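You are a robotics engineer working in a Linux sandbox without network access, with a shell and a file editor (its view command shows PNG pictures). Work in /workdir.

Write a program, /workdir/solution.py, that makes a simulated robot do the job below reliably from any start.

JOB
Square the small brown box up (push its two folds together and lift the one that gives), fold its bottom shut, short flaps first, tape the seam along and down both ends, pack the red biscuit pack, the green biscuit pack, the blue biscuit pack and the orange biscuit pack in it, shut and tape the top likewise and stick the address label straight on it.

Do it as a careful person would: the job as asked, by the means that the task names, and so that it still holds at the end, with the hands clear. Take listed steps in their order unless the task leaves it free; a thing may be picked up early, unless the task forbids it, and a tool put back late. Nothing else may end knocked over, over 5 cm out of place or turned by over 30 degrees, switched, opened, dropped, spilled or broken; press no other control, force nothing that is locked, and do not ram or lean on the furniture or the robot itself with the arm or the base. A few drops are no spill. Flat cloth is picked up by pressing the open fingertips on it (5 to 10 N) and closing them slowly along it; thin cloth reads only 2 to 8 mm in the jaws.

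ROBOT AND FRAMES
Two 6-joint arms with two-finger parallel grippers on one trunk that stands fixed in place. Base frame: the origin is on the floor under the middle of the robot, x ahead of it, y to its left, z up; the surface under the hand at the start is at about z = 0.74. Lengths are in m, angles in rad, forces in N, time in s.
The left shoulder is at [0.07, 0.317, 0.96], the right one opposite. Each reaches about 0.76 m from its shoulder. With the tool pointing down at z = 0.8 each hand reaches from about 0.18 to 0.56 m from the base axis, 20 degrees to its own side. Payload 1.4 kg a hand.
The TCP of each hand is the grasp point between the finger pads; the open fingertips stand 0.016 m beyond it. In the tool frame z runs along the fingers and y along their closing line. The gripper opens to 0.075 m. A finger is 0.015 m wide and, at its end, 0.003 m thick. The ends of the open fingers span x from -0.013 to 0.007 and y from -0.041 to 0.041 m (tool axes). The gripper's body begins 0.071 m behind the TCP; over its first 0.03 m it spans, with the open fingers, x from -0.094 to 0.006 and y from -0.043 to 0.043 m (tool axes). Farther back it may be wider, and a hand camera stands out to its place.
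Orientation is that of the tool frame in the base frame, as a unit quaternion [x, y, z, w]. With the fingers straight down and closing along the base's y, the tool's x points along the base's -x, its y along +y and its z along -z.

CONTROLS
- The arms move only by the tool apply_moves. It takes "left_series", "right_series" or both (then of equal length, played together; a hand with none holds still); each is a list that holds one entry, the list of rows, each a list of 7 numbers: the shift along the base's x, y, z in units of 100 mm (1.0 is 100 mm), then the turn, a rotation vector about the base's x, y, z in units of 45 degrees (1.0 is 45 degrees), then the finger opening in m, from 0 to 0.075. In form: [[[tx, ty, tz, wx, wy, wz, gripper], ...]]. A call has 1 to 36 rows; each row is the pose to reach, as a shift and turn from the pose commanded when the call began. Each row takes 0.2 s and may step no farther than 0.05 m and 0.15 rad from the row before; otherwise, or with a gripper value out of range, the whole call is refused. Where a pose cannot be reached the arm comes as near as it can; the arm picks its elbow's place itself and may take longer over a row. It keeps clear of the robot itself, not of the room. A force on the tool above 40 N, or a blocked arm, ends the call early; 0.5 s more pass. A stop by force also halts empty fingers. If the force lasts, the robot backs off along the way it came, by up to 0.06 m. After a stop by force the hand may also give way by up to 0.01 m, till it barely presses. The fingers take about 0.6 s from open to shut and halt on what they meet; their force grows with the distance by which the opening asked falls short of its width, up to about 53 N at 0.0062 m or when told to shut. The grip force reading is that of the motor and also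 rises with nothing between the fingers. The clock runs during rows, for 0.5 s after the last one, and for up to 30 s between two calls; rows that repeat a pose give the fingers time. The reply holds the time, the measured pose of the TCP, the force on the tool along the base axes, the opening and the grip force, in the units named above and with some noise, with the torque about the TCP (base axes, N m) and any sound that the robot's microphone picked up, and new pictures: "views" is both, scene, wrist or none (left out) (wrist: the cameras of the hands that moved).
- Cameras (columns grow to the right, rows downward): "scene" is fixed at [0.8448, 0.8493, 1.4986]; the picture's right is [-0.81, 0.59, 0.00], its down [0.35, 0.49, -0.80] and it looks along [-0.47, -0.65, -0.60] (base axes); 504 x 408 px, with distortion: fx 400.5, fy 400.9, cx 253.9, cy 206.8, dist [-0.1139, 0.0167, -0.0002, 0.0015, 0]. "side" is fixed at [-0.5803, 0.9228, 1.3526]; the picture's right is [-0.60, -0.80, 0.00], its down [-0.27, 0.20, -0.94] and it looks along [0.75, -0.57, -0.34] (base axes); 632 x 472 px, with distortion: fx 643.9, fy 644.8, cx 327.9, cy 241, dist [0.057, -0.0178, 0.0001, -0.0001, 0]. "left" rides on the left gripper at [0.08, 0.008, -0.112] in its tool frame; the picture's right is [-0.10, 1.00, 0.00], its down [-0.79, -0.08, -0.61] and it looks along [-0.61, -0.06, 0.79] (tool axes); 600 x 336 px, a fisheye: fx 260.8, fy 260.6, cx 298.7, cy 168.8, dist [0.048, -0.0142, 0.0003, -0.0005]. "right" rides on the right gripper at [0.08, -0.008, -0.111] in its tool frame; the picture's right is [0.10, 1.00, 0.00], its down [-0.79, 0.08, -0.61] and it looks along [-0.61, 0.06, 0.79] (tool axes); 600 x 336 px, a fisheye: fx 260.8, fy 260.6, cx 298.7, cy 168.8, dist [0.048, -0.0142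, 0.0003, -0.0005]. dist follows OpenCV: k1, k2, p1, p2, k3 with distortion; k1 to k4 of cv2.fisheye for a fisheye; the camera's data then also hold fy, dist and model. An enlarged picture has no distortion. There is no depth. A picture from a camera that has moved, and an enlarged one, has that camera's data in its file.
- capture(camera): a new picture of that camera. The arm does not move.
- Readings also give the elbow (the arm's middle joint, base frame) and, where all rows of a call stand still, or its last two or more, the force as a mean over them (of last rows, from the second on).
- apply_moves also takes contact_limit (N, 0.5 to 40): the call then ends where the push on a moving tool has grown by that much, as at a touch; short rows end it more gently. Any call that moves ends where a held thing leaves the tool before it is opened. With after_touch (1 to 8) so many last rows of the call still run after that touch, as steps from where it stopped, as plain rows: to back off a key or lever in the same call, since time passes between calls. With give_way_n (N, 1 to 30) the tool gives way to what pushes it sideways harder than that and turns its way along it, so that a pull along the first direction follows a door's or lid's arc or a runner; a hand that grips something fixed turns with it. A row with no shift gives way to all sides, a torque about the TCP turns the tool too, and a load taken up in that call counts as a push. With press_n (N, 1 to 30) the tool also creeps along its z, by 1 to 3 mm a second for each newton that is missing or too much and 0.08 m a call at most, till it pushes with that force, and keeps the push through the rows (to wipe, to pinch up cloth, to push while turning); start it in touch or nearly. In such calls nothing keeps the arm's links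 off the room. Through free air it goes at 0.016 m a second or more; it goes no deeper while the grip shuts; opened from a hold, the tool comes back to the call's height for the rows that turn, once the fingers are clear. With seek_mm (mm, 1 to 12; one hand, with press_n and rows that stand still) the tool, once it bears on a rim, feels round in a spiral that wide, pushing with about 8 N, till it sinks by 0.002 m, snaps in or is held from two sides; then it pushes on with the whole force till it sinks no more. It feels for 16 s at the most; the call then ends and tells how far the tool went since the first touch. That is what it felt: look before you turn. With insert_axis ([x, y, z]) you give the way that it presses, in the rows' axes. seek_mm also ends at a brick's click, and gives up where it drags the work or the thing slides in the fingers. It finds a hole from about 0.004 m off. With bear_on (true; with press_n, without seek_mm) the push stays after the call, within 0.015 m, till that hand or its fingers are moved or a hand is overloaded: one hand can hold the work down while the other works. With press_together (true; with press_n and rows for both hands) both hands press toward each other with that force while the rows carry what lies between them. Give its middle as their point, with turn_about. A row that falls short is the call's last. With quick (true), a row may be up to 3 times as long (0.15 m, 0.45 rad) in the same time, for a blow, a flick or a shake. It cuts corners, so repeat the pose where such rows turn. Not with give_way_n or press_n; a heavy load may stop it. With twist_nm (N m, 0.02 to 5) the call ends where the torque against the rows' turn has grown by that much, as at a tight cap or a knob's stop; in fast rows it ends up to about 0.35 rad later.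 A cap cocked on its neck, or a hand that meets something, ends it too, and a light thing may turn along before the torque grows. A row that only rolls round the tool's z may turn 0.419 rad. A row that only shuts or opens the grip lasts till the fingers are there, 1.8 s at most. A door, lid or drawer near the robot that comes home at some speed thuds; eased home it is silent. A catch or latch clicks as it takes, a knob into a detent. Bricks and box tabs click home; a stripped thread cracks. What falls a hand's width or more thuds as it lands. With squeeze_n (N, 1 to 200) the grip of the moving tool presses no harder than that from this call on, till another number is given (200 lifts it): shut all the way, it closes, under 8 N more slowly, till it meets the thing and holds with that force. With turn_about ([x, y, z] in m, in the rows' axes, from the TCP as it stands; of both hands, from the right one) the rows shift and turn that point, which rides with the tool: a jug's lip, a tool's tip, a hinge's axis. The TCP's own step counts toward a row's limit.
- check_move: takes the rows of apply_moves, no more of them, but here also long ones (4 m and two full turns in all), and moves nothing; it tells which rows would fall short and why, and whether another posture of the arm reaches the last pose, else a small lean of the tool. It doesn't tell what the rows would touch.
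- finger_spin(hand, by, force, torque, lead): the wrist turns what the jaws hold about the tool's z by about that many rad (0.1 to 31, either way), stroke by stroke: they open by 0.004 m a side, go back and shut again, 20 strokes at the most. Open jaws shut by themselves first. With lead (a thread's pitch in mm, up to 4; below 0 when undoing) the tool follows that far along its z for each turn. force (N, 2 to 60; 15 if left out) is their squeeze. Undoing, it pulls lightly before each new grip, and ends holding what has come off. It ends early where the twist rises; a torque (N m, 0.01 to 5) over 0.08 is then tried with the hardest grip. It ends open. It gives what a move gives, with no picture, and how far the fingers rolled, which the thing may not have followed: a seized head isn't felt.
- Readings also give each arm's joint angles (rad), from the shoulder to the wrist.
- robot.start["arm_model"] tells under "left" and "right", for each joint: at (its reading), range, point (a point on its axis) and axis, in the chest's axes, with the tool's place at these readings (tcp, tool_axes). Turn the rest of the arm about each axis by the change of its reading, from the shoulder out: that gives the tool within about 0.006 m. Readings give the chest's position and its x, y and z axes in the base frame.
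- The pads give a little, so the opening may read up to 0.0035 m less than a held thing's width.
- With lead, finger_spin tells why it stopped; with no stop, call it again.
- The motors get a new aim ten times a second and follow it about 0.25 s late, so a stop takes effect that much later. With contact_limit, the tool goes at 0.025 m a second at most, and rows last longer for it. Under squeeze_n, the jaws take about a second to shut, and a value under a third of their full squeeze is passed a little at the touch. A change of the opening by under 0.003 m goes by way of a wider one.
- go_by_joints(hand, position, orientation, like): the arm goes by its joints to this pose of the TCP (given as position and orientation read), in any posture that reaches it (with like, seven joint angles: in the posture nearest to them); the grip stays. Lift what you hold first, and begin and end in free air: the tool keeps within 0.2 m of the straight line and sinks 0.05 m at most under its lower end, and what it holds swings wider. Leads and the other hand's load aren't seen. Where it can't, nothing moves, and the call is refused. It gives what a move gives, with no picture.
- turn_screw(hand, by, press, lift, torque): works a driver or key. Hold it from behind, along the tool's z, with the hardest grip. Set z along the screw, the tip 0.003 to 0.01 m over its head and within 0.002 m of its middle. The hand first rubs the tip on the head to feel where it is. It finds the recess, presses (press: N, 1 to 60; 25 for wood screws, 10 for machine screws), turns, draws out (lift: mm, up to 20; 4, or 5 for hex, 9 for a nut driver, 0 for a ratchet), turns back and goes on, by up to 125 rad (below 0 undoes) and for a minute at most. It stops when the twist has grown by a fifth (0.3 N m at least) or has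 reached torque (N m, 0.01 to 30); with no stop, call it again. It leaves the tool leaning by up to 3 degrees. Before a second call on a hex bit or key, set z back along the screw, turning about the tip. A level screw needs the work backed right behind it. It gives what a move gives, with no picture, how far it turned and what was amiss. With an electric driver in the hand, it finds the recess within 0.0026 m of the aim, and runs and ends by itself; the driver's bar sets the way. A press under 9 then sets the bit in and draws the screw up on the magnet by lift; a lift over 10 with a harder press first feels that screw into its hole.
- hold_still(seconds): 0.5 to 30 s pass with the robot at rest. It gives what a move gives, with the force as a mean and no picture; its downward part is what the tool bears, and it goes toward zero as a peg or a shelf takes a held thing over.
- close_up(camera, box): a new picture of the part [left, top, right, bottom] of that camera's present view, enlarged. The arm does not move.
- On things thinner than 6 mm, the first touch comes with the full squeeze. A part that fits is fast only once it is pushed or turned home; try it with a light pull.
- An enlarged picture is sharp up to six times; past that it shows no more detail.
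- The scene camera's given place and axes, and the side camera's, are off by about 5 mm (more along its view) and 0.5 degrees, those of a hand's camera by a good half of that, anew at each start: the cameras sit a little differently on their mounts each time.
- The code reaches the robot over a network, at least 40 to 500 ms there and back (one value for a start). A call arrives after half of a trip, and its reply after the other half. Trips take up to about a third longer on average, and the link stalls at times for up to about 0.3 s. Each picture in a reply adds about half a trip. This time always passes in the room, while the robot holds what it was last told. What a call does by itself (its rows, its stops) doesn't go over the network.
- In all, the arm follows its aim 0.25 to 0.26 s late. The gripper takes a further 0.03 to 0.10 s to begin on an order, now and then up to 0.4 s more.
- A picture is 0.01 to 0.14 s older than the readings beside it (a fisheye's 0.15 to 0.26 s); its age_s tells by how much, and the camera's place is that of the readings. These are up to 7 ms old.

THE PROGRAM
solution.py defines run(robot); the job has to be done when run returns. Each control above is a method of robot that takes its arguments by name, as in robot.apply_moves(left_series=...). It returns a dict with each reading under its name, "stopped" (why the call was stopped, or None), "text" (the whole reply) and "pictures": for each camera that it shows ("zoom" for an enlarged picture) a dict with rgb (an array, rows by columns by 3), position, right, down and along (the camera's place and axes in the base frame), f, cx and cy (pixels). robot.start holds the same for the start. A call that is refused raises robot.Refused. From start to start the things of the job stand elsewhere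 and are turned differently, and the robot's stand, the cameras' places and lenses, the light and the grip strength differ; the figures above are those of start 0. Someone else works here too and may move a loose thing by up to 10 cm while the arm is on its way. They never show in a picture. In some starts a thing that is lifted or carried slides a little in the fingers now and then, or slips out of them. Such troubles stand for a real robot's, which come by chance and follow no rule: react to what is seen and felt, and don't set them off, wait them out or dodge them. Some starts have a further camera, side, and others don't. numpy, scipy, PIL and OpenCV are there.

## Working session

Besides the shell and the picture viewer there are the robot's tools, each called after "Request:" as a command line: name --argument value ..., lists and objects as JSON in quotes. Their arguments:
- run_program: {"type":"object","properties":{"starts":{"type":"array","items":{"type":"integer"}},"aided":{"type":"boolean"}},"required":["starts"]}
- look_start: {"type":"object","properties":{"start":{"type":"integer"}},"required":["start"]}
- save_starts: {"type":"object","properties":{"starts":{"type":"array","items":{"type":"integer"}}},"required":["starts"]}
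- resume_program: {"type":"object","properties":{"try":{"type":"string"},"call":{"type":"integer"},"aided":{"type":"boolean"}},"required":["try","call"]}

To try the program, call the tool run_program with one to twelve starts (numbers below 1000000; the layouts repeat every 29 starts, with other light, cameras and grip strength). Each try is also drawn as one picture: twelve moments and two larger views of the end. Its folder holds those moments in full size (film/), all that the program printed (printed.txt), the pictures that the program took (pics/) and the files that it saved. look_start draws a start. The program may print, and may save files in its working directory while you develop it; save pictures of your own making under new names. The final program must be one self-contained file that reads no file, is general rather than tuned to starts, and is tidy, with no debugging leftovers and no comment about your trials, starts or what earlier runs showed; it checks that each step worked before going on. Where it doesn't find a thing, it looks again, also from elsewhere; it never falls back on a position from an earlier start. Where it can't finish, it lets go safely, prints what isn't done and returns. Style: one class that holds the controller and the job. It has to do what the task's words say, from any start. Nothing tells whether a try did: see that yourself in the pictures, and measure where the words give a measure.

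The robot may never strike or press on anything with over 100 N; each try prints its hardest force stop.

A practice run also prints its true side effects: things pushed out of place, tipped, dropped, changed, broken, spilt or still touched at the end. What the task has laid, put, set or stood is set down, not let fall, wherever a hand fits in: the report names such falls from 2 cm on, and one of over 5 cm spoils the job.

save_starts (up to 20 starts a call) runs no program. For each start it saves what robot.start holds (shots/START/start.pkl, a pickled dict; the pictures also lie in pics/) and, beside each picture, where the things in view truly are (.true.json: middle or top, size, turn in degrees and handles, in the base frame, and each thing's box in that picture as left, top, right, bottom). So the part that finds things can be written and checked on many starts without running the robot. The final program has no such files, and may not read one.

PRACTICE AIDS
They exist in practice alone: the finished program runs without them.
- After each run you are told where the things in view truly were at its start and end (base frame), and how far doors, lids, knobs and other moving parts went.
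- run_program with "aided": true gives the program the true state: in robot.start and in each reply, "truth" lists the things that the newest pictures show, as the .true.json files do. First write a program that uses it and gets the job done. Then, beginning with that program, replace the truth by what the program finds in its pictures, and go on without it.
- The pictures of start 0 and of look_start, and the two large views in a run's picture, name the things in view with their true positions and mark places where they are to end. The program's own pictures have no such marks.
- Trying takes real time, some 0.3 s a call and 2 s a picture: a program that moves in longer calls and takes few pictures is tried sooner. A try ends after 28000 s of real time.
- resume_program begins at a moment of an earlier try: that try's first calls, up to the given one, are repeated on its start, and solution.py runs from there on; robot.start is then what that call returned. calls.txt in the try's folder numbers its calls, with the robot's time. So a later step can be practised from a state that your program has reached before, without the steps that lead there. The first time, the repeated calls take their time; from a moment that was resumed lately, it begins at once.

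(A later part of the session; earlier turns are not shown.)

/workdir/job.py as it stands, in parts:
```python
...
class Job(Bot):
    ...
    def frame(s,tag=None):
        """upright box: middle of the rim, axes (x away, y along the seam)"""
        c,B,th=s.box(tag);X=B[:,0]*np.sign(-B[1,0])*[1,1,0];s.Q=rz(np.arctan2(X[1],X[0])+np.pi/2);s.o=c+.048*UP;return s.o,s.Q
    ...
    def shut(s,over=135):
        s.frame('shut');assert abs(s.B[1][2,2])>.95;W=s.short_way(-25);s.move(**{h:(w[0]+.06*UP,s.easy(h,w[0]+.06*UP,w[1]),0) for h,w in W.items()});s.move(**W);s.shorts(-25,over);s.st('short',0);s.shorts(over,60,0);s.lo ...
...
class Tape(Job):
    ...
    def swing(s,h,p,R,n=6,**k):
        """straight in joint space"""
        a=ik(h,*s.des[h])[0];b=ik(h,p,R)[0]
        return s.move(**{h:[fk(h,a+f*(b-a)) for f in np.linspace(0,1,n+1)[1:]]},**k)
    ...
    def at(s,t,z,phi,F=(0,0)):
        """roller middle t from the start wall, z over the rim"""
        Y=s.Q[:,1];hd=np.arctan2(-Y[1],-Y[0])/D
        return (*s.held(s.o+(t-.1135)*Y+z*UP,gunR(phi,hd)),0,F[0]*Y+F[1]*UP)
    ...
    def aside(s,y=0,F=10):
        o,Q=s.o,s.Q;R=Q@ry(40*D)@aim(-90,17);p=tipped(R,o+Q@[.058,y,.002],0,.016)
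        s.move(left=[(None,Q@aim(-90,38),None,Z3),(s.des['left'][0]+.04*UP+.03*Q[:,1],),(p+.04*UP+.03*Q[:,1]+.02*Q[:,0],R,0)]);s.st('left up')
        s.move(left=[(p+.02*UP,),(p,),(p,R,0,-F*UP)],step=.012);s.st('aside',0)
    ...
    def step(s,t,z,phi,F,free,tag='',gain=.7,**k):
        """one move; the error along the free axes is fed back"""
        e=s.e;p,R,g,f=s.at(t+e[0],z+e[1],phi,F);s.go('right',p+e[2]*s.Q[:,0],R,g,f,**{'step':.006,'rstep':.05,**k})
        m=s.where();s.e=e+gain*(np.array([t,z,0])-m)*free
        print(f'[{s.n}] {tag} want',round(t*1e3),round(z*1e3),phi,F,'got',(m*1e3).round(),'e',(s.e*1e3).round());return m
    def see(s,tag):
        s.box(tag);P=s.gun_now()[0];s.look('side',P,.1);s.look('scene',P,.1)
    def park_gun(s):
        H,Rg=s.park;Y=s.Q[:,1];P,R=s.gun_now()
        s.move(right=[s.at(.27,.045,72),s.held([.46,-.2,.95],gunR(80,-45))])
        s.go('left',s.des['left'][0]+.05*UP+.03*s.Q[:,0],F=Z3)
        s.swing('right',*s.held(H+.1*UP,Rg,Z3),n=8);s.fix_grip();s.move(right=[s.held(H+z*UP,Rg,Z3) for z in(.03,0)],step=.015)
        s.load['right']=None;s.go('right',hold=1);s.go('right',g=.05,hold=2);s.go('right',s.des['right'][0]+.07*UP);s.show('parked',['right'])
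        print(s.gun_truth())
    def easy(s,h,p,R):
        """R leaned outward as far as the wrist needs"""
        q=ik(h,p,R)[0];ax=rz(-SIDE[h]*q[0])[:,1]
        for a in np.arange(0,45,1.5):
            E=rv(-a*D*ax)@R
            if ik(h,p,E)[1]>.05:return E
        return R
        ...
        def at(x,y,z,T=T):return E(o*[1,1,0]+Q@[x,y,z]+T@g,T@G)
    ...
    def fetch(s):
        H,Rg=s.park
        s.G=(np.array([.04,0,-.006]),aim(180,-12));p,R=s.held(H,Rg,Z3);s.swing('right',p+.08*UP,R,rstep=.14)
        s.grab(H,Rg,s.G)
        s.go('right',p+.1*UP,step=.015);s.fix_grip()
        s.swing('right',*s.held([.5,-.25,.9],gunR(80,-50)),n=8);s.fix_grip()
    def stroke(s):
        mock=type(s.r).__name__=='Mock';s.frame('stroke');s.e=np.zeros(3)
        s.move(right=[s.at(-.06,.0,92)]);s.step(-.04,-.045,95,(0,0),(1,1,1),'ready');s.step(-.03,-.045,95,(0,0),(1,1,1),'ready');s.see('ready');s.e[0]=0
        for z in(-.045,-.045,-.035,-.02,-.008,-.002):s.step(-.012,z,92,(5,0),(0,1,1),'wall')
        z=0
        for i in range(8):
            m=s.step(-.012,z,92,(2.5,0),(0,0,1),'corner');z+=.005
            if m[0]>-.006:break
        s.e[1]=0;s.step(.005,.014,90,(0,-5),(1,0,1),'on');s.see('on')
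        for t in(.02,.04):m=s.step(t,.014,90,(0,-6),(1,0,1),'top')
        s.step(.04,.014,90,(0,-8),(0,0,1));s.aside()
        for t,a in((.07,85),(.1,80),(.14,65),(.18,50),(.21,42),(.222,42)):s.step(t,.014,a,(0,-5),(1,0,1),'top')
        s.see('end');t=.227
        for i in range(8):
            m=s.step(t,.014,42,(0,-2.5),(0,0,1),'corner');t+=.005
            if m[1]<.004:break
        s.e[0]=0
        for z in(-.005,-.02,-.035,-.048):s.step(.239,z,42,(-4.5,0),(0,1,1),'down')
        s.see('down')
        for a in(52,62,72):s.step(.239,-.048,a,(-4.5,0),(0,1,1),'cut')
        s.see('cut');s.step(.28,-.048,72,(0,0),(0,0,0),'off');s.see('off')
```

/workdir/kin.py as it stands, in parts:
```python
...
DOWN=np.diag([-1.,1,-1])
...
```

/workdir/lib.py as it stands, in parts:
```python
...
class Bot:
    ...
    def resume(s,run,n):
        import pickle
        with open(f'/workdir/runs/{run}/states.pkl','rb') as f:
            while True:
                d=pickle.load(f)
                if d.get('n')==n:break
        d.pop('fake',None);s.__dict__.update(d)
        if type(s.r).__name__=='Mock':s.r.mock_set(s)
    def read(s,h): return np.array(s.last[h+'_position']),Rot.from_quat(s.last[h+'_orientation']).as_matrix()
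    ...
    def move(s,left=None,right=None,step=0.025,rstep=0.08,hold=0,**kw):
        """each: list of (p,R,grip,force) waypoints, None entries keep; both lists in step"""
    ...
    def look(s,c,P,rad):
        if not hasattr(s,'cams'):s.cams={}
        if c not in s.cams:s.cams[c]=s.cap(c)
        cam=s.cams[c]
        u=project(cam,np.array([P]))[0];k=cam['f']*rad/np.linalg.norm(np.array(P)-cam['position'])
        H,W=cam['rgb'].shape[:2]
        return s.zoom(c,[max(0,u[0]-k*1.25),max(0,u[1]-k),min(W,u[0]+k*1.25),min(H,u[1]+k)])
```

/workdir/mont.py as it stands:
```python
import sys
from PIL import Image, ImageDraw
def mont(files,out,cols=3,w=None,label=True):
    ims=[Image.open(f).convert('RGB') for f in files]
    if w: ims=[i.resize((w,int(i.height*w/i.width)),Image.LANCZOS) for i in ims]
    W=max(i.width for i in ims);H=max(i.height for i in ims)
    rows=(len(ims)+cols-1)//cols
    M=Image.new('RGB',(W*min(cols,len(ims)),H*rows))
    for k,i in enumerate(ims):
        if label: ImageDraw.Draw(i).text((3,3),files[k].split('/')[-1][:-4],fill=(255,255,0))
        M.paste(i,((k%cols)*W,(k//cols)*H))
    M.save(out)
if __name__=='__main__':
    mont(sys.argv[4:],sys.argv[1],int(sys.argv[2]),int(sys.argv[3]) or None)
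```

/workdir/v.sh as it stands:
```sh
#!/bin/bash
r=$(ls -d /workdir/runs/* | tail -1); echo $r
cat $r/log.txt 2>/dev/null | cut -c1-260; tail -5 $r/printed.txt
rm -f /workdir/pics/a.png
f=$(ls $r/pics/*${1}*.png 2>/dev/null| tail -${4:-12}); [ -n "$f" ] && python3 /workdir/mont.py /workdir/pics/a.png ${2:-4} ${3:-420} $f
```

```bash
cd /workdir; ./v.sh side 4 420 12
```

```text
/workdir/runs/049_start3
[361] shut: c=[0.404 0.038 0.79 ] X=[ 0.01 -1.   -0.  ] Z=[ 0.  0. -1.] th=91.3 Bt=1 Ft=-1 Lb=90 Lt=2 Rt=-0
[366] short: c=[0.404 0.038 0.79 ] X=[ 0.01 -1.   -0.  ] Z=[-0.  0. -1.] th=91.3 Bb=90 Bt=1 Ft=-1 Lb=90 Lt=118 Rb=90 Rt=120
[366]  L p=[0.377 0.114 0.832] dp=[-2  2  7] dr=[-0.   0.5  0.5] F=[-6.5, 3.1, 5.3] w=0.0 
[366]  R p=[ 0.379 -0.037  0.832] dp=[1 0 7] dr=[ 0.5  0.  -0.4] F=[-6.0, -4.7, 3.5] w=0.0 
[368] sprung: c=[0.404 0.038 0.79 ] X=[ 0.01 -1.   -0.  ] Z=[-0.  0. -1.] th=91.3 Bb=90 Bt=1 Ft=-1 Lb=90 Lt=64 Rb=90 Rt=68
[373] pinched: c=[0.404 0.038 0.79 ] X=[ 0.01 -1.   -0.  ] Z=[-0.  0. -1.] th=91.3 Bb=90 Bt=1 Ft=-1 Lb=90 Lt=62 Rt=64
[373]  L p=[0.479 0.133 0.886] dp=[ 0  1 -4] dr=[0.  0.5 0.2] F=[7.1, 3.8, 0.3] w=0.0029 
[373]  R p=[ 0.34  -0.167  0.955] dp=[-4 -5 -3] dr=[-1.1  0.9  0.3] F=[3.5, 1.0, 0.4] w=0.0 
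[376] turned: c=[0.388 0.016 0.79 ] X=[ 0.41 -0.91 -0.  ] Z=[-0. -0. -1.] th=91.3 Bb=90 Bt=1 Ft=-2 Lb=90 Lt=62 Rt=63
[376]  L p=[0.424 0.134 0.887] dp=[-10  -4  -4] dr=[-0.7  1.4 -2.2] F=[5.1, 0.7, -0.9] w=0.0029 
[376]  R p=[ 0.34  -0.167  0.955] dp=[-4 -5 -3] dr=[-1.1  0.9  0.3] F=[4.2, 1.3, 0.0] w=0.0 
[380] held: c=[0.388 0.016 0.79 ] X=[ 0.42 -0.91 -0.  ] Z=[-0. -0. -1.] th=91.3 Bb=90 Bt=1 Ft=-2 Lb=90 Lt=95 Rb=90 Rt=85
[380]  L p=[0.423 0.134 0.887] dp=[-11  -5  -3] dr=[-0.7  1.6 -1.4] F=[4.8, 1.0, -0.9] w=0.0029 
[380]  R p=[0.369 0.053 0.853] dp=[2 3 7] dr=[ 1.2 -1.4  0.5] F=[-8.7, -4.4, 4.2] w=0.0 
[383] 43: c=[0.401 0.018 0.79 ] X=[ 0.5  -0.87 -0.  ] Z=[ 0.  0. -1.] th=91.2 Bb=90 Bt=1 Ft=37 Lb=90 Lt=104 Rb=90 Rt=95
[383]  L p=[0.399 0.121 0.876] dp=[-3  0 -2] dr=[-2.5  2.8  0.9] F=[-0.1, 1.4, 9.5] w=0.003 
[383]  R p=[0.364 0.049 0.843] dp=[-3 -1 -3] dr=[-0.1  0.2  0.9] F=[-6.2, -2.9, 0.9] w=0.0 
  !! margin left -0.259 [  29.   38.  168. -102.   74.  -66.] row 6/7 [0.39 0.12 0.86]
  !! margin left -0.33 [  33.   37.  168. -107.   83.  -63.] row 2/13 [0.39 0.11 0.86]
[388] turned: c=[0.426 0.002 0.79 ] X=[ 0.75 -0.66 -0.  ] Z=[-0. -0. -1.] th=91.2 Bb=90 Bt=-2 Ft=61 Lb=90 Lt=87 Rb=90 Rt=88
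[388]  L p=[0.377 0.087 0.86 ] dp=[-1 -9 -4] dr=[ 0.   2.2 -2.6] F=[-1.5, 3.1, 3.3] w=0.0029 
[388]  R p=[ 0.39  -0.148  0.968] dp=[0 2 0] dr=[-0.  -0.4  0.6] F=[5.1, 1.6, 2.6] w=0.0 
  !! margin left -0.037 [ 53.  33. 157. -90. 125. -55.] row 0/10 [0.38 0.1  0.86]
[392] near 30: c=[0.446 0.037 0.79 ] X=[ 0.89 -0.46 -0.  ] Z=[ 0.  0. -1.] th=91.2 Bb=90 Bt=7 Ft=62 Lb=90 Lt=87 Rb=90 Rt=88
[392]  L p=[0.379 0.105 0.86 ] dp=[ 0  9 -4] dr=[-0.6  1.5  4.1] F=[-0.3, 5.1, 3.5] w=0.003 
[392]  R p=[ 0.414 -0.049  0.899] dp=[  3 -14  -2] dr=[-1.7  1.2 -2.5] F=[-8.9, -12.7, 4.4] w=0.0 
  !! margin left -0.037 [ 54.  34. 157. -88. 121. -54.] row 0/10 [0.38 0.1  0.86]
[395] near 90: c=[0.451 0.046 0.79 ] X=[ 0.92 -0.4  -0.  ] Z=[-0.  0. -1.] th=91.2 Bb=90 Bt=48 Ft=63 Lb=90 Lt=88 Rb=90 Rt=88
[395]  L p=[0.38  0.112 0.859] dp=[ 1 15 -4] dr=[-0.   1.5  5.5] F=[1.1, 3.1, 0.6] w=0.0034 
[395]  R p=[ 0.438 -0.013  0.882] dp=[ 7 -8 30] dr=[ 2.3  0.8 -1.8] F=[-11.8, -14.2, 19.3] w=0.0 
[399] released: c=[0.452 0.054 0.79 ] X=[ 0.92 -0.39  0.  ] Z=[ 0. -0. -1.] th=91.1 Bb=90 Bt=90 Ft=34 Lb=90 Lt=90 Rb=90 Rt=90
[399]  L p=[0.331 0.125 0.904] dp=[-1  2  0] dr=[-0.6 -0.1  0.4] F=[4.3, -2.0, -2.0] w=0.0296 
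[399]  R p=[0.443 0.    0.857] dp=[13  5  5] dr=[ 1.  -2.2  0.1] F=[-1.8, -1.1, 10.7] w=0.0 
[404] both: c=[0.452 0.054 0.79 ] X=[ 0.92 -0.39  0.  ] Z=[ 0. -0. -1.] th=91.1 Bb=90 Bt=90 Ft=90 Lb=90 Lt=90 Rb=90 Rt=90
[404]  L p=[0.407 0.075 0.851] dp=[5 2 0] dr=[-0.4 -1.3  1.7] F=[0.4, 2.1, 12.6] w=0.0446 
[404]  R p=[0.443 0.001 0.856] dp=[13  6  4] dr=[ 0.9 -2.2  0.2] F=[-0.9, -1.3, 9.5] w=0.0 
[408] free: c=[0.452 0.054 0.79 ] X=[ 0.92 -0.39  0.  ] Z=[ 0. -0. -1.] th=91.1 Bb=90 Bt=90 Ft=90 Lb=90 Lt=90 Rb=90 Rt=90
[408]  L p=[0.414 0.065 0.853] dp=[ 7 -5 -2] dr=[-0.8 -0.9  0.1] F=[-1.0, 0.7, 16.3] w=0.0446 
[408]  R p=[ 0.428 -0.167  0.911] dp=[-4 -1 -7] dr=[-0.5  1.2 -0.5] F=[6.5, 1.8, -0.3] w=0.0 
```

View /workdir/pics/a.png

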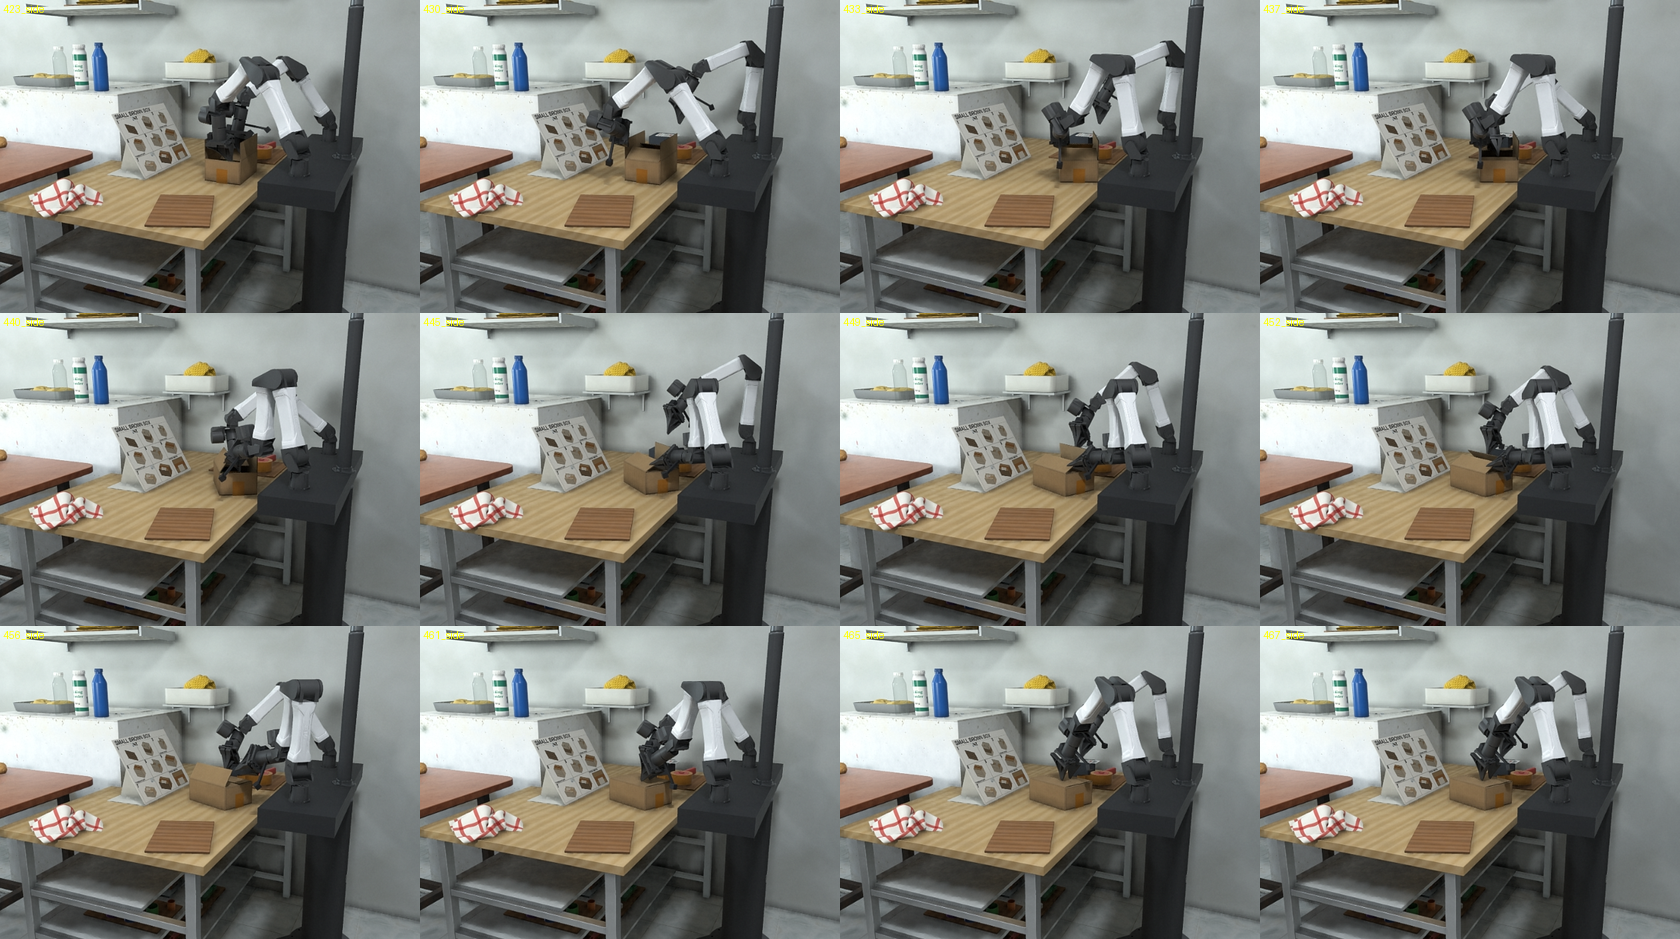

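```bash
cd /workdir; cat > solution.py <<'E'
import sys,os
sys.path.insert(0,'/workdir')
from job import *
def run(robot):
    s=Tape(robot,3);s.resume('049_start3',408)
    s.fetch();s.stroke();s.park_gun()
    s.swing('left',[.37,.3,.98],s.easy('left',[.37,.3,.98],DOWN));s.look('scene',s.o,.2);s.look('side',s.o,.2)
E
python3 mock.py 3
```

```text
  !! near 0.009 Rhand-slab row 2/3 | before: [473] down want 239 -48 42 (-4.5, 0) got
  !! near 0.014 Rhand-slab row 0/6 | before: [477] cut want 239 -48 52 (-4.5, 0) got 
mock ok, time 108
```

Request:
resume_program --try "049_start3" --call 408 --aided true

```text
start 3: the program ran to its end; ended at 649 s after 37 calls; force stops 0; side effects: tape gun is still touched; order carton back top is still touched; order carton front top is still touched; picture: runs/050_start3/film.png
truly, at the start (base frame, m): small brown box middle [0.419, 0.136, 0.742], turned -91.0 degrees; red biscuit pack middle [0.389, 0.399, 0.767], turned 106.0 degrees; small brown box inside top [0.376, 0.136, 0.818], turned -91.0 degrees; green biscuit pack middle [0.478, 0.433, 0.767], turned 109.0 degrees; blue biscuit pack middle [0.338, 0.533, 0.767], turned 112.0 degrees; orange biscuit pack middle [0.427, 0.567, 0.767], turned 115.0 degrees; address label middle [0.5, -0.435, 0.823], turned -90.0 degrees; small brown box back bottom flap middle [0.331, -0.014, 0.751], turned to 0.0 degrees (shut 90.0, open 0.0); small brown box front bottom flap middle [0.332, 0.136, 0.742], turned to 0.1 degrees (shut 90.0, open 0.0); small brown box left bottom flap middle [0.336, 0.171, 0.748], turned to 0.0 degrees (shut 90.0, open 0.0); small brown box back wall middle [0.417, -0.014, 0.751], turned to 178.0 degrees (shut 90.0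, open 0.0); small brown box left wall middle [0.419, 0.171, 0.748], turned to 2.0 degrees (shut 90.0, open 0.0); small brown box back top flap middle [0.504, -0.015, 0.751], turned to 0.0 degrees (shut 90.0, open 0.0); small brown box front top flap middle [0.505, 0.135, 0.742], turned to 0.1 degrees (shut 90.0, open 0.0); small brown box left top flap middle [0.501, 0.17, 0.748], turned to 0.0 degrees (shut 90.0, open 0.0); pack board middle [0.408, 0.483, 0.744], turned 21.0 degrees
truly, at the end (base frame, m): small brown box middle [0.478, 0.127, 0.79], turned -23.0 degrees; red biscuit pack middle [0.418, 0.117, 0.766], turned -22.0 degrees; small brown box inside top [0.448, 0.057, 0.748], turned -23.0 degrees; green biscuit pack middle [0.516, 0.068, 0.766], turned 152.0 degrees; blue biscuit pack middle [0.4, 0.059, 0.766], turned -24.0 degrees; orange biscuit pack middle [0.494, 0.016, 0.766], turned -22.0 degrees; address label middle [0.5, -0.435, 0.823], turned -90.0 degrees; small brown box left top flap middle [0.378, 0.086, 0.834], turned to 90.0 degrees (shut 90.0, open 0.0); small brown box back top flap middle [0.429, 0.022, 0.838], turned to 90.3 degrees (shut 90.0, open 0.0); small brown box front top flap middle [0.463, 0.092, 0.838], turned to 90.3 degrees (shut 90.0, open 0.0); red tape gun middle [0.564, 0.003, 0.961], turned -45.0 degrees; small brown box back wall middle [0.414, -0.013, 0.79], turned to 89.0 degrees (shut 90.0, open 0.0); small brown box left wall middle [0.343, 0.101, 0.79], turned to 91.0 degrees (shut 90.0, open 0.0); small brown box right top flap middle [0.514, 0.029, 0.834], turned to 90.0 degrees (shut 90.0, open 0.0); small brown box left bottom flap middle [0.378, 0.086, 0.745], turned to 89.7 degrees (shut 90.0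, open 0.0); small brown box back bottom flap middle [0.429, 0.022, 0.742], turned to 90.0 degrees (shut 90.0, open 0.0)
truly, parts that move: small brown box back bottom flap turns from 90 (shut) to 0 (open) degrees: 0 at the start, 0 to 90 on the way, 90 at the end; small brown box front bottom flap turns from 90 (shut) to 0 (open) degrees: 0.1 at the start, 0.1 to 90 on the way, 90 at the end; small brown box left bottom flap turns from 90 (shut) to 0 (open) degrees: 0 at the start, 0 to 89.7 on the way, 89.7 at the end; small brown box back wall turns from 90 (shut) to 0 (open) degrees: 178 at the start, 88.7 to 178 on the way, 89 at the end; small brown box left wall turns from 90 (shut) to 0 (open) degrees: 2 at the start, 2 to 91.3 on the way, 91 at the end; small brown box back top flap turns from 90 (shut) to 0 (open) degrees: 0 at the start, -1.7 to 90.3 on the way, 90.3 at the end; small brown box front top flap turns from 90 (shut) to 0 (open) degrees: 0.1 at the start, -2.2 to 90.3 on the way, 90.3 at the end; small brown box left top flap turns from 90 (shut) to 0 (open) degrees: 0 at the start, 0 to 117.6 on the way, 90 at the end
```

```bash
cd /workdir; ./v.sh '' 4 420 8
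```

```text
/workdir/runs/050_start3
[412] grip R p=[ 0.375 -0.382  0.767] dp=[-5  1 -4] dr=[-0.1  0.7 -0.7] F=[-1.4, 0.9, 5.0] w=0.0219 
grip [ 0.0364  0.0104 -0.0072] [ 0.1 -0.4  4. ] len 0.095
grip [ 0.0436  0.0077 -0.0002] [ 0.1 -0.5  6.1] len 0.0942
[418] stroke: c=[0.452 0.054 0.79 ] X=[ 0.92 -0.39 -0.  ] Z=[-0.  0. -1.] th=91.0 Bb=90 Bt=90 Ft=90 Lb=90 Lt=90 Rt=90
[420] ready want -40 -45 95 (0, 0) got [-37. -41.  -1.] e [-2. -3.  1.]
[421] ready want -30 -45 95 (0, 0) got [-26. -57.  -1.] e [-5.  5.  1.]
[422] ready: c=[0.452 0.054 0.79 ] X=[ 0.92 -0.39 -0.  ] Z=[-0.  0. -1.] th=91.0 Bb=90 Bt=90 Ft=90 Lb=90 Lt=90 Rt=90
  TEXT ['heard: rip']
[427] wall want -12 -45 92 (5, 0) got [ -8. -52.  -2.] e [ 0. 10.  3.]
  TEXT ['heard: rip']
[428] wall want -12 -45 92 (5, 0) got [ -8. -50.  -3.] e [ 0. 14.  5.]
  TEXT ['heard: snap, rip']
[429] wall want -12 -35 92 (5, 0) got [ -7. -37.  -3.] e [ 0. 15.  7.]
  TEXT ['heard: rip']
[430] wall want -12 -20 92 (5, 0) got [ -7. -19.   1.] e [ 0. 14.  6.]
  TEXT ['heard: rip']
[431] wall want -12 -8 92 (5, 0) got [-8. -9.  1.] e [ 0. 15.  6.]
[432] wall want -12 -2 92 (5, 0) got [-7. -2.  0.] e [ 0. 15.  5.]
[433] corner want -12 0 92 (2.5, 0) got [-10.   1.  -0.] e [ 0. 15.  5.]
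[434] corner want -12 5 92 (2.5, 0) got [-10.   7.   1.] e [ 0. 15.  5.]
[435] corner want -12 10 92 (2.5, 0) got [-3. 16.  1.] e [ 0. 15.  4.]
  TEXT ['heard: rip']
[436] on want 5 14 90 (0, -5) got [-10. -26. -20.] e [10.  0. 18.]
[437] on: c=[0.451 0.054 0.79 ] X=[ 0.92 -0.39 -0.  ] Z=[-0.  0. -1.] th=91.0 Bb=90 Bt=90 Ft=90 Lb=90 Lt=90 Rt=90
[440] top want 20 14 90 (0, -6) got [ -9. -29. -10.] e [31.  0. 26.]
[441] top want 40 14 90 (0, -6) got [ -7. -21.  -6.] e [64.  0. 30.]
[442]  want 40 14 90 (0, -8) got [  6. -21.  -6.] e [64.  0. 34.]
  TEXT ['left hand out of reach, approached as far as the arm can: row 1 (row 1: the arm would meet the other arm; short by 0.013 m and 0.087 rad)']
[443] STOP L p=[0.408 0.069 0.852] dp=[0 0 0] dr=[0. 0. 0.] F=[2.9, -1.6, 18.7] w=0.0446 
[443] STOP R p=[0.541 0.027 1.006] dp=[ 50 -43 -36] dr=[-9.1 -7.9 -9.3] F=[16.3, 0.6, -3.7] w=0.0224 
```

View /workdir/pics/a.png

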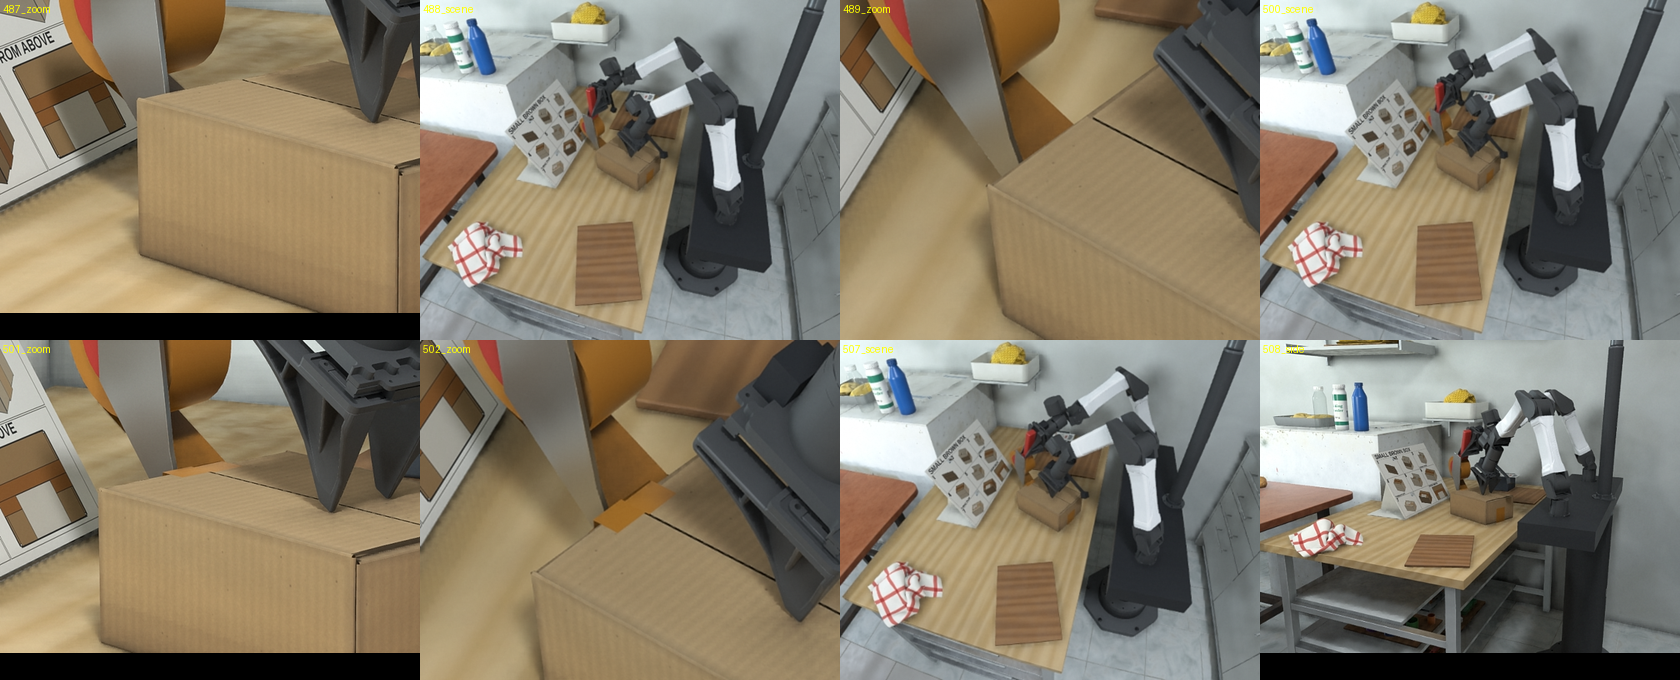

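```bash
cd /workdir; for r in 039 040 041 042 043 044 045; do echo == $r; grep -v "^\[[0-9]*\] [a-z ]*: c=" runs/${r}_start3/log.txt | grep -v " L p=\| R p=" | cut -c1-150; done
```

```text
== 039
parked [ 0.367 -0.423  0.777] 71.35791486001187
grip [ 0.0386  0.0112 -0.007 ] [ 0.1 -0.4  4. ] len 0.095
grip [ 0.0453  0.0084 -0.0002] [ 0.1 -0.1  6.1] len 0.0955
    roller t,z,x [-40. -42.  -1.] phi 95.0
    roller t,z,x [-24. -46.   4.] phi 93.0
  TEXT ['heard: rip']
    roller t,z,x [ 12.  11. -25.] phi 70.0
== 040
  !! margin right -0.317 [ 17.  68.  13. 105.  37. -94.] row 18/19 [ 0.51 -0.06  0.97]
  !! margin right -0.297 [ 20.  70.  13.  95.  42. -87.] row 3/8 [ 0.53 -0.04  0.95]
  !! margin right -0.267 [ 19.  65.  13. 102.  45. -90.] row 2/14 [ 0.52 -0.06  0.97]
== 041
  TEXT ['stopped in row 15 (left hand): the arm was blocked (hand on something outside); the commanded pose is now the measured one']
parked [ 0.362 -0.298  0.777] 0.21254634949432893
  !! margin right -1.079 [   3.    7.  137.   20.   95. -176.] row 17/18 [ 0.4  -0.3   0.83]
  TEXT ['right hand out of reach, approached as far as the arm can: row 6 (row 6: joint 6 at its end (1 is at the shoulder); short by 0.003 m and 0.10
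  !! margin right -1.079 [   3.   12.  139.   16.   95. -176.] row 17/22 [ 0.4  -0.3   0.82]
  !! margin right -1.079 [   3.   21.  142.    4.   95. -176.] row 0/5 [ 0.4  -0.3   0.77]
  !! margin right -1.079 [   3.   15.  138.    6.   94. -176.] row 0/7 [ 0.4  -0.3   0.79]
grip [ 0.0205 -0.0037  0.1159] [  3.8 -14.4 -47.2] len 0.0958
  !! margin right -1.019 [   2.    0.  129.   31.   89. -170.] row 0/45 [ 0.4  -0.3   0.88]
== 042
parked [ 0.367 -0.421  0.777] 71.39625688831457
grip [ 0.0394  0.0105 -0.0075] [-0.1  0.5  4.4] len 0.0952
grip [ 0.045   0.0082 -0.001 ] [-0.  -0.1  5.8] len 0.0945
    roller t,z,x [-35. -45.  -4.] phi 96.0
    truth  t,z,x [-33. -45.   2.] phi 96.0
    roller t,z,x [-24. -48.   1.] phi 94.0
    truth  t,z,x [-27. -51.  -3.] phi 94.0
  TEXT ['heard: rip']
    roller t,z,x [-16.   7.  13.] phi 94.0
    truth  t,z,x [16.  9. 14.] phi 99.0
  TEXT ['heard: snap, rip']
    roller t,z,x [48.  9. -7.] phi 103.0
    truth  t,z,x [46.  7. -9.] phi 103.0
  TEXT ['heard: rip']
    roller t,z,x [76.  8. -8.] phi 103.0
    truth  t,z,x [73.  7. -9.] phi 102.0
== 043
    roller t,z,x [-11. -33.  -3.] phi 93.0
    truth  t,z,x [-13. -34.  -5.] phi 93.0
    roller t,z,x [-12. -13.  -3.] phi 92.0
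    truth  t,z,x [-14. -15.  -6.] phi 93.0
[180] c45: c=[0.45  0.036 0.864] X=[ 0.89 -0.46 -0.  ] Z=[ 0. -0.  1.] th=91.4 Bb=90 Fb=90 Lb=90 Lt=1 Rb=90
    roller t,z,x [-11.  -7.  -6.] phi 93.0
    truth  t,z,x [-15. -10.  -8.] phi 92.0
[188] c90: c=[0.45  0.036 0.864] X=[ 0.89 -0.46 -0.  ] Z=[ 0. -0.  1.] th=91.4 Bb=90 Fb=90 Lb=90 Lt=1 Rb=90
    roller t,z,x [-13. -20. -15.] phi 93.0
    truth  t,z,x [-15. -21. -16.] phi 93.0
    roller t,z,x [-13. -20. -17.] phi 86.0
    truth  t,z,x [-15. -21. -20.] phi 86.0
    roller t,z,x [ -7. -24. -25.] phi 83.0
    truth  t,z,x [-14. -24. -29.] phi 81.0
    roller t,z,x [ 97. -36. -68.] phi 68.0
    truth  t,z,x [ 94. -37. -74.] phi 67.0
    roller t,z,x [159.   5. -58.] phi 38.0
    truth  t,z,x [205. -26. -54.] phi 42.0
[219] e45: c=[0.404 0.13  0.864] X=[ 0.54 -0.84  0.  ] Z=[-0.  0.  1.] th=87.4 Bb=90 Bt=0 Fb=53 Lb=90 Rb=90 Rt=0
    roller t,z,x [227. -11. -18.] phi 42.0
    truth  t,z,x [231. -11. -40.] phi 40.0
[222] e90: c=[0.404 0.13  0.864] X=[ 0.54 -0.84  0.  ] Z=[-0.  0.  1.] th=87.4 Bb=90 Bt=0 Fb=53 Lb=90 Rb=90 Rt=0
    roller t,z,x [225.  -7. -19.] phi 42.0
    truth  t,z,x [232.  -7. -40.] phi 40.0
    roller t,z,x [218. -46. -22.] phi 40.0
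    truth  t,z,x [224. -47. -42.] phi 39.0
[234] cut52: c=[0.407 0.132 0.864] X=[ 0.54 -0.84  0.  ] Z=[-0.  0.  1.] th=87.4 Bb=90 Bt=2 Fb=53 Lb=90 Rb=90 Rt=0
    roller t,z,x [222. -49. -19.] phi 49.0
    truth  t,z,x [228. -49. -42.] phi 48.0
[237] cut62: c=[0.412 0.134 0.864] X=[ 0.54 -0.84  0.  ] Z=[0. 0. 1.] th=87.4 Bb=90 Bt=6 Fb=53 Lb=90 Rb=90 Rt=0
    roller t,z,x [228. -47. -13.] phi 60.0
    truth  t,z,x [234. -49. -36.] phi 59.0
[240] cut72: c=[0.417 0.137 0.863] X=[ 0.54 -0.84 -0.  ] Z=[0.01 0.   1.  ] th=87.5 Bb=90 Bt=10 Fb=53 Lb=90 Rb=90 Rt=0
    roller t,z,x [233. -45.  -8.] phi 71.0
    truth  t,z,x [238. -46. -32.] phi 70.0
    roller t,z,x [278. -52.  -6.] phi 72.0
    truth  t,z,x [279. -53. -33.] phi 71.0
== 044
[173] wall want -12 -45 92 (5, 0) got [-10. -54.  -2.] e [0. 6. 2.]
  TEXT ['heard: rip']
[174] wall want -12 -35 92 (5, 0) got [ -9. -39.  -2.] e [0. 9. 3.]
  TEXT ['heard: rip']
[175] wall want -12 -20 92 (5, 0) got [ -9. -18.   0.] e [0. 7. 3.]
  TEXT ['heard: rip']
[176] wall want -12 -8 92 (5, 0) got [-9. -8. -0.] e [0. 8. 3.]
[177] wall want -12 -2 92 (5, 0) got [-9. -6. -1.] e [ 0. 11.  3.]
[178] corner want -12 0 92 (2.5, 0) got [-9.  7.  2.] e [ 0. 11.  2.]
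[179] corner want -12 5 92 (2.5, 0) got [-8. 10.  2.] e [ 0. 11.  0.]
[180] corner want -12 10 92 (2.5, 0) got [-4. 15.  1.] e [ 0. 11. -1.]
  TEXT ['heard: rip']
[181] on want 5 14 90 (0, -5) got [12. 17.  0.] e [-5.  0. -1.]
[187] top want 20 14 90 (0, -6) got [12. 16.  0.] e [ 1.  0. -1.]
  TEXT ['heard: rip']
[188] top want 45 14 90 (0, -6) got [33. 16.  2.] e [ 9.  0. -2.]
  TEXT ['heard: rip']
[189] top want 70 14 90 (0, -6) got [63. 17.  1.] e [14.  0. -3.]
[193]  want 70 14 90 (0, -8) got [67. 16. -0.] e [14.  0. -2.]
  TEXT ['left hand out of reach, approached as far as the arm can: row 6 (row 6: the arm would meet the other arm; short by 0.013 m and 0.035 rad)']
== 045
[189]  want 40 14 90 (0, -8) got [37. 16.  1.] e [ 9.  0. -3.]
  TEXT ['heard: rip']
[198] top want 70 14 85 (0, -5) got [64. 18.  1.] e [13.  0. -4.]
  TEXT ['heard: rip']
[199] top want 100 14 80 (0, -5) got [100.  17.  -3.] e [13.  0. -2.]
  TEXT ['heard: rip, rip']
[200] top want 140 14 65 (0, -5) got [143.  18.  -1.] e [11.  0. -1.]
  TEXT ['heard: rip, rip']
[201] top want 180 14 50 (0, -5) got [182.  16.  -3.] e [10.  0.  1.]
  TEXT ['heard: rip, rip']
[202] top want 210 14 42 (0, -5) got [210.  16.  -3.] e [10.  0.  4.]
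[203] top want 222 14 42 (0, -5) got [224.  15.  -2.] e [8. 0. 5.]
[208] corner want 227 14 42 (0, -2.5) got [242. -20. -14.] e [ 8.  0. 15.]
[209] down want 239 -5 42 (-4.5, 0) got [234. -10.   6.] e [ 0.  3. 11.]
  TEXT ['heard: rip']
[210] down want 239 -20 42 (-4.5, 0) got [234. -18.   6.] e [0. 2. 7.]
[211] down want 239 -35 42 (-4.5, 0) got [235. -36.   2.] e [0. 3. 5.]
  TEXT ['heard: rip']
[212] down want 239 -48 42 (-4.5, 0) got [235. -48.   0.] e [0. 2. 5.]
[216] cut want 239 -48 52 (-4.5, 0) got [233. -47.   1.] e [0. 1. 5.]
  TEXT ['heard: snap']
[217] cut want 239 -48 62 (-4.5, 0) got [235. -44.   3.] e [ 0. -1.  2.]
[218] cut want 239 -48 72 (-4.5, 0) got [239. -38.  10.] e [ 0. -8. -5.]
[222] off want 280 -48 72 (0, 0) got [280. -53.  -2.] e [ 0. -8. -5.]
```

```bash
cd /workdir
python3 - <<'E'
t=open('job.py').read()
i=t.index('    def stroke(s):')
t=t[:i]+'''    def servo(s,t,z,phi,F,free,tag,tol=.004,n=4):
        for i in range(n):
            m=s.step(t,z,phi,F,free,tag)
            if abs((np.array([t,z,0])-m)*free).max()<tol:break
        return m
    def stroke(s):
        s.frame('stroke');s.e=np.zeros(3);A=(1,1,1)
        s.move(right=[s.at(-.06,.0,92)]);s.servo(-.035,-.05,92,(0,0),A,'ready');s.step(-.014,-.052,92,(0,0),(0,1,1),'near')
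        t0=s.servo(-.012,-.052,92,(1.5,0),(0,1,1),'touch')[0]
        for z in(-.044,-.03,-.016,-.006):s.step(t0,z,92,(5,0),(0,1,1),'wall')
        s.step(t0,-.002,92,(0,0),(0,1,1),'ease');s.servo(t0-.004,.024,92,(0,0),A,'up',.006,2);s.see('up');s.servo(t0+.024,.024,90,(0,0),A,'over',.005,3);s.see('over')
        s.step(t0+.025,.016,90,(0,0),(1,0,1),'near');z0=s.step(t0+.026,.014,90,(0,-1.5),(1,0,1),'touch')[1]
        for t in(.035,.05):m=s.step(t0+t,z0,90,(0,-5),(1,0,1),'top')
        s.see('on');s.step(t0+.052,z0,90,(0,-8),(0,0,1));s.aside()
        for t,a in((.08,85),(.11,80),(.15,65),(.19,50),(.215,42),(.228,42)):s.step(t0+t,z0,a,(0,-5),(1,0,1),'top')
        s.step(t0+.23,z0,42,(0,0),(1,0,1),'ease');t1=t0+.227+.024
        s.servo(t1+.008,z0+.003,42,(0,0),A,'out',.006,2);s.see('out');s.servo(t1+.006,-.008,42,(0,0),A,'round',.005,3);s.see('round')
        s.step(t1,-.009,42,(0,0),(0,1,1),'near');t1=s.step(t1-.002,-.01,42,(-1.5,0),(0,1,1),'touch')[0]
        for z in(-.02,-.035,-.048):s.step(t1,z,42,(-5,0),(0,1,1),'down')
        s.see('down')
        for a in(52,60,68):
            s.step(t1,-.05,a,(-4.5,0),(0,1,1),'cut')
            if 'snap' in s.last['text']:break
        s.see('cut');s.step(t1,-.05,a,(0,0),(0,0,0),'ease');s.step(.28,-.048,a,(0,0),(0,0,0),'off');s.see('off')
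'''
open('job.py','w').write(t)
E
cat > solution.py <<'E'
import sys,os
sys.path.insert(0,'/workdir')
from job import *
def run(robot):
    s=Tape(robot,3);s.resume('050_start3',418)
    s.stroke();s.park_gun()
    s.swing('left',[.37,.3,.98],s.easy('left',[.37,.3,.98],DOWN));s.look('scene',s.o,.2);s.look('side',s.o,.2)
E
python3 mock.py 3
```

```text
  !! near cmd 0.021 Lhand-Rhand row 6/19 | before: [457] left up: c=[0.452 0.054 0.79 ] X=[
  !! near 0.013 Lhand-Rgun row 3/9 | before: [463] top want 126 -6 80 (0, -5) got [12
  !! near 0.013 Lhand-Rgun row 6/15 | before: [464] top want 166 -6 65 (0, -5) got [17
  !! near cmd 0.014 Rhand-slab row 3/7 | before: [469] out want 275 -3 42 (0, 0) got [271
  !! near 0.015 Rhand-slab row 6/7 | before: [469] out want 275 -3 42 (0, 0) got [271
  !! near cmd 0.01 Rhand-slab row 2/3 | before: [474] round want 273 -8 42 (0, 0) got [2
  !! near cmd 0.012 Rhand-slab row 1/2 | before: [476] round want 273 -8 42 (0, 0) got [2
  !! near cmd 0.01 Rhand-slab row 2/3 | before: [481] touch want 265 -10 42 (-1.5, 0) go
  !! near cmd 0.02 Rhand-slab row 0/4 | before: [482] down want 248 -20 42 (-5, 0) got [
  !! near 0.014 Rhand-slab row 4/5 | before: [483] down want 248 -35 42 (-5, 0) got [
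  !! near cmd 0.005 Rhand-slab row 3/4 | before: [484] down want 248 -48 42 (-5, 0) got [
  !! near -0.006 Rhand-slab row 3/4 | before: [484] down want 248 -48 42 (-5, 0) got [
  !! near cmd 0.018 Rhand-slab row 0/7 | before: [488] cut want 248 -50 52 (-4.5, 0) got 
  !! near -0.001 Rhand-slab row 0/7 | before: [488] cut want 248 -50 52 (-4.5, 0) got 
mock ok, time 95
```

Request:
resume_program --try "050_start3" --call 418 --aided true

```text
start 3: the program ran to its end; ended at 719 s after 83 calls; force stops 0; side effects: none; picture: runs/051_start3/film.png
truly, at the start (base frame, m): small brown box middle [0.419, 0.136, 0.742], turned -91.0 degrees; red biscuit pack middle [0.389, 0.399, 0.767], turned 106.0 degrees; small brown box inside top [0.376, 0.136, 0.818], turned -91.0 degrees; green biscuit pack middle [0.478, 0.433, 0.767], turned 109.0 degrees; blue biscuit pack middle [0.338, 0.533, 0.767], turned 112.0 degrees; orange biscuit pack middle [0.427, 0.567, 0.767], turned 115.0 degrees; address label middle [0.5, -0.435, 0.823], turned -90.0 degrees; small brown box back bottom flap middle [0.331, -0.014, 0.751], turned to 0.0 degrees (shut 90.0, open 0.0); small brown box front bottom flap middle [0.332, 0.136, 0.742], turned to 0.1 degrees (shut 90.0, open 0.0); small brown box left bottom flap middle [0.336, 0.171, 0.748], turned to 0.0 degrees (shut 90.0, open 0.0); small brown box back wall middle [0.417, -0.014, 0.751], turned to 178.0 degrees (shut 90.0, open 0.0); small brown box left wall middle [0.419, 0.171, 0.748], turned to 2.0 degrees (shut 90.0, open 0.0); small brown box back top flap middle [0.504, -0.015, 0.751], turned to 0.0 degrees (shut 90.0, open 0.0); small brown box front top flap middle [0.505, 0.135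, 0.742], turned to 0.1 degrees (shut 90.0, open 0.0); small brown box left top flap middle [0.501, 0.17, 0.748], turned to 0.0 degrees (shut 90.0, open 0.0); pack board middle [0.408, 0.483, 0.744], turned 21.0 degrees
truly, at the end (base frame, m): small brown box middle [0.483, 0.124, 0.79], turned -23.0 degrees; orange biscuit pack middle [0.499, 0.013, 0.766], turned -22.0 degrees; address label middle [0.5, -0.435, 0.823], turned -90.0 degrees; red tape gun middle [0.372, -0.324, 0.777], turned 76.0 degrees; tape board middle [0.455, -0.355, 0.744], turned -90.0 degrees; label feeder middle [0.526, -0.435, 0.785], turned -90.0 degrees; small brown box left top flap middle [0.384, 0.082, 0.834], turned to 90.0 degrees (shut 90.0, open 0.0); small brown box front top flap middle [0.468, 0.089, 0.838], turned to 90.3 degrees (shut 90.0, open 0.0); small brown box left wall middle [0.349, 0.097, 0.79], turned to 91.0 degrees (shut 90.0, open 0.0); pack board middle [0.408, 0.483, 0.744], turned 21.0 degrees; small brown box left bottom flap middle [0.384, 0.082, 0.745], turned to 89.7 degrees (shut 90.0, open 0.0); small brown box back top flap middle [0.435, 0.018, 0.838], turned to 89.9 degrees (shut 90.0, open 0.0); small brown box front bottom flap middle [0.468, 0.089, 0.742], turned to 90.0 degrees (shut 90.0, open 0.0); small brown box right top flap middle [0.52, 0.025, 0.834], turned to 90.0 degrees (shut 90.0, open 0.0); small brown box back wall middle [0.421, -0.017, 0.79], turned to 89.0 degrees (shut 90.0, open 0.0); small brown box back bottom flap middle [0.435, 0.018, 0.742], turned to 90.0 degrees (shut 90.0, open 0.0)
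truly, parts that move: small brown box back bottom flap turns from 90 (shut) to 0 (open) degrees: 0 at the start, 0 to 90 on the way, 90 at the end; small brown box front bottom flap turns from 90 (shut) to 0 (open) degrees: 0.1 at the start, 0.1 to 90 on the way, 90 at the end; small brown box left bottom flap turns from 90 (shut) to 0 (open) degrees: 0 at the start, 0 to 89.7 on the way, 89.7 at the end; small brown box back wall turns from 90 (shut) to 0 (open) degrees: 178 at the start, 88.9 to 178 on the way, 89 at the end; small brown box left wall turns from 90 (shut) to 0 (open) degrees: 2 at the start, 2 to 91.1 on the way, 91 at the end; small brown box back top flap turns from 90 (shut) to 0 (open) degrees: 0 at the start, 0 to 90.3 on the way, 89.9 at the end; small brown box front top flap turns from 90 (shut) to 0 (open) degrees: 0.1 at the start, 0.1 to 90.3 on the way, 90.3 at the end; small brown box left top flap turns from 90 (shut) to 0 (open) degrees: 0 at the start, 0 to 90 on the way, 90 at the end
```

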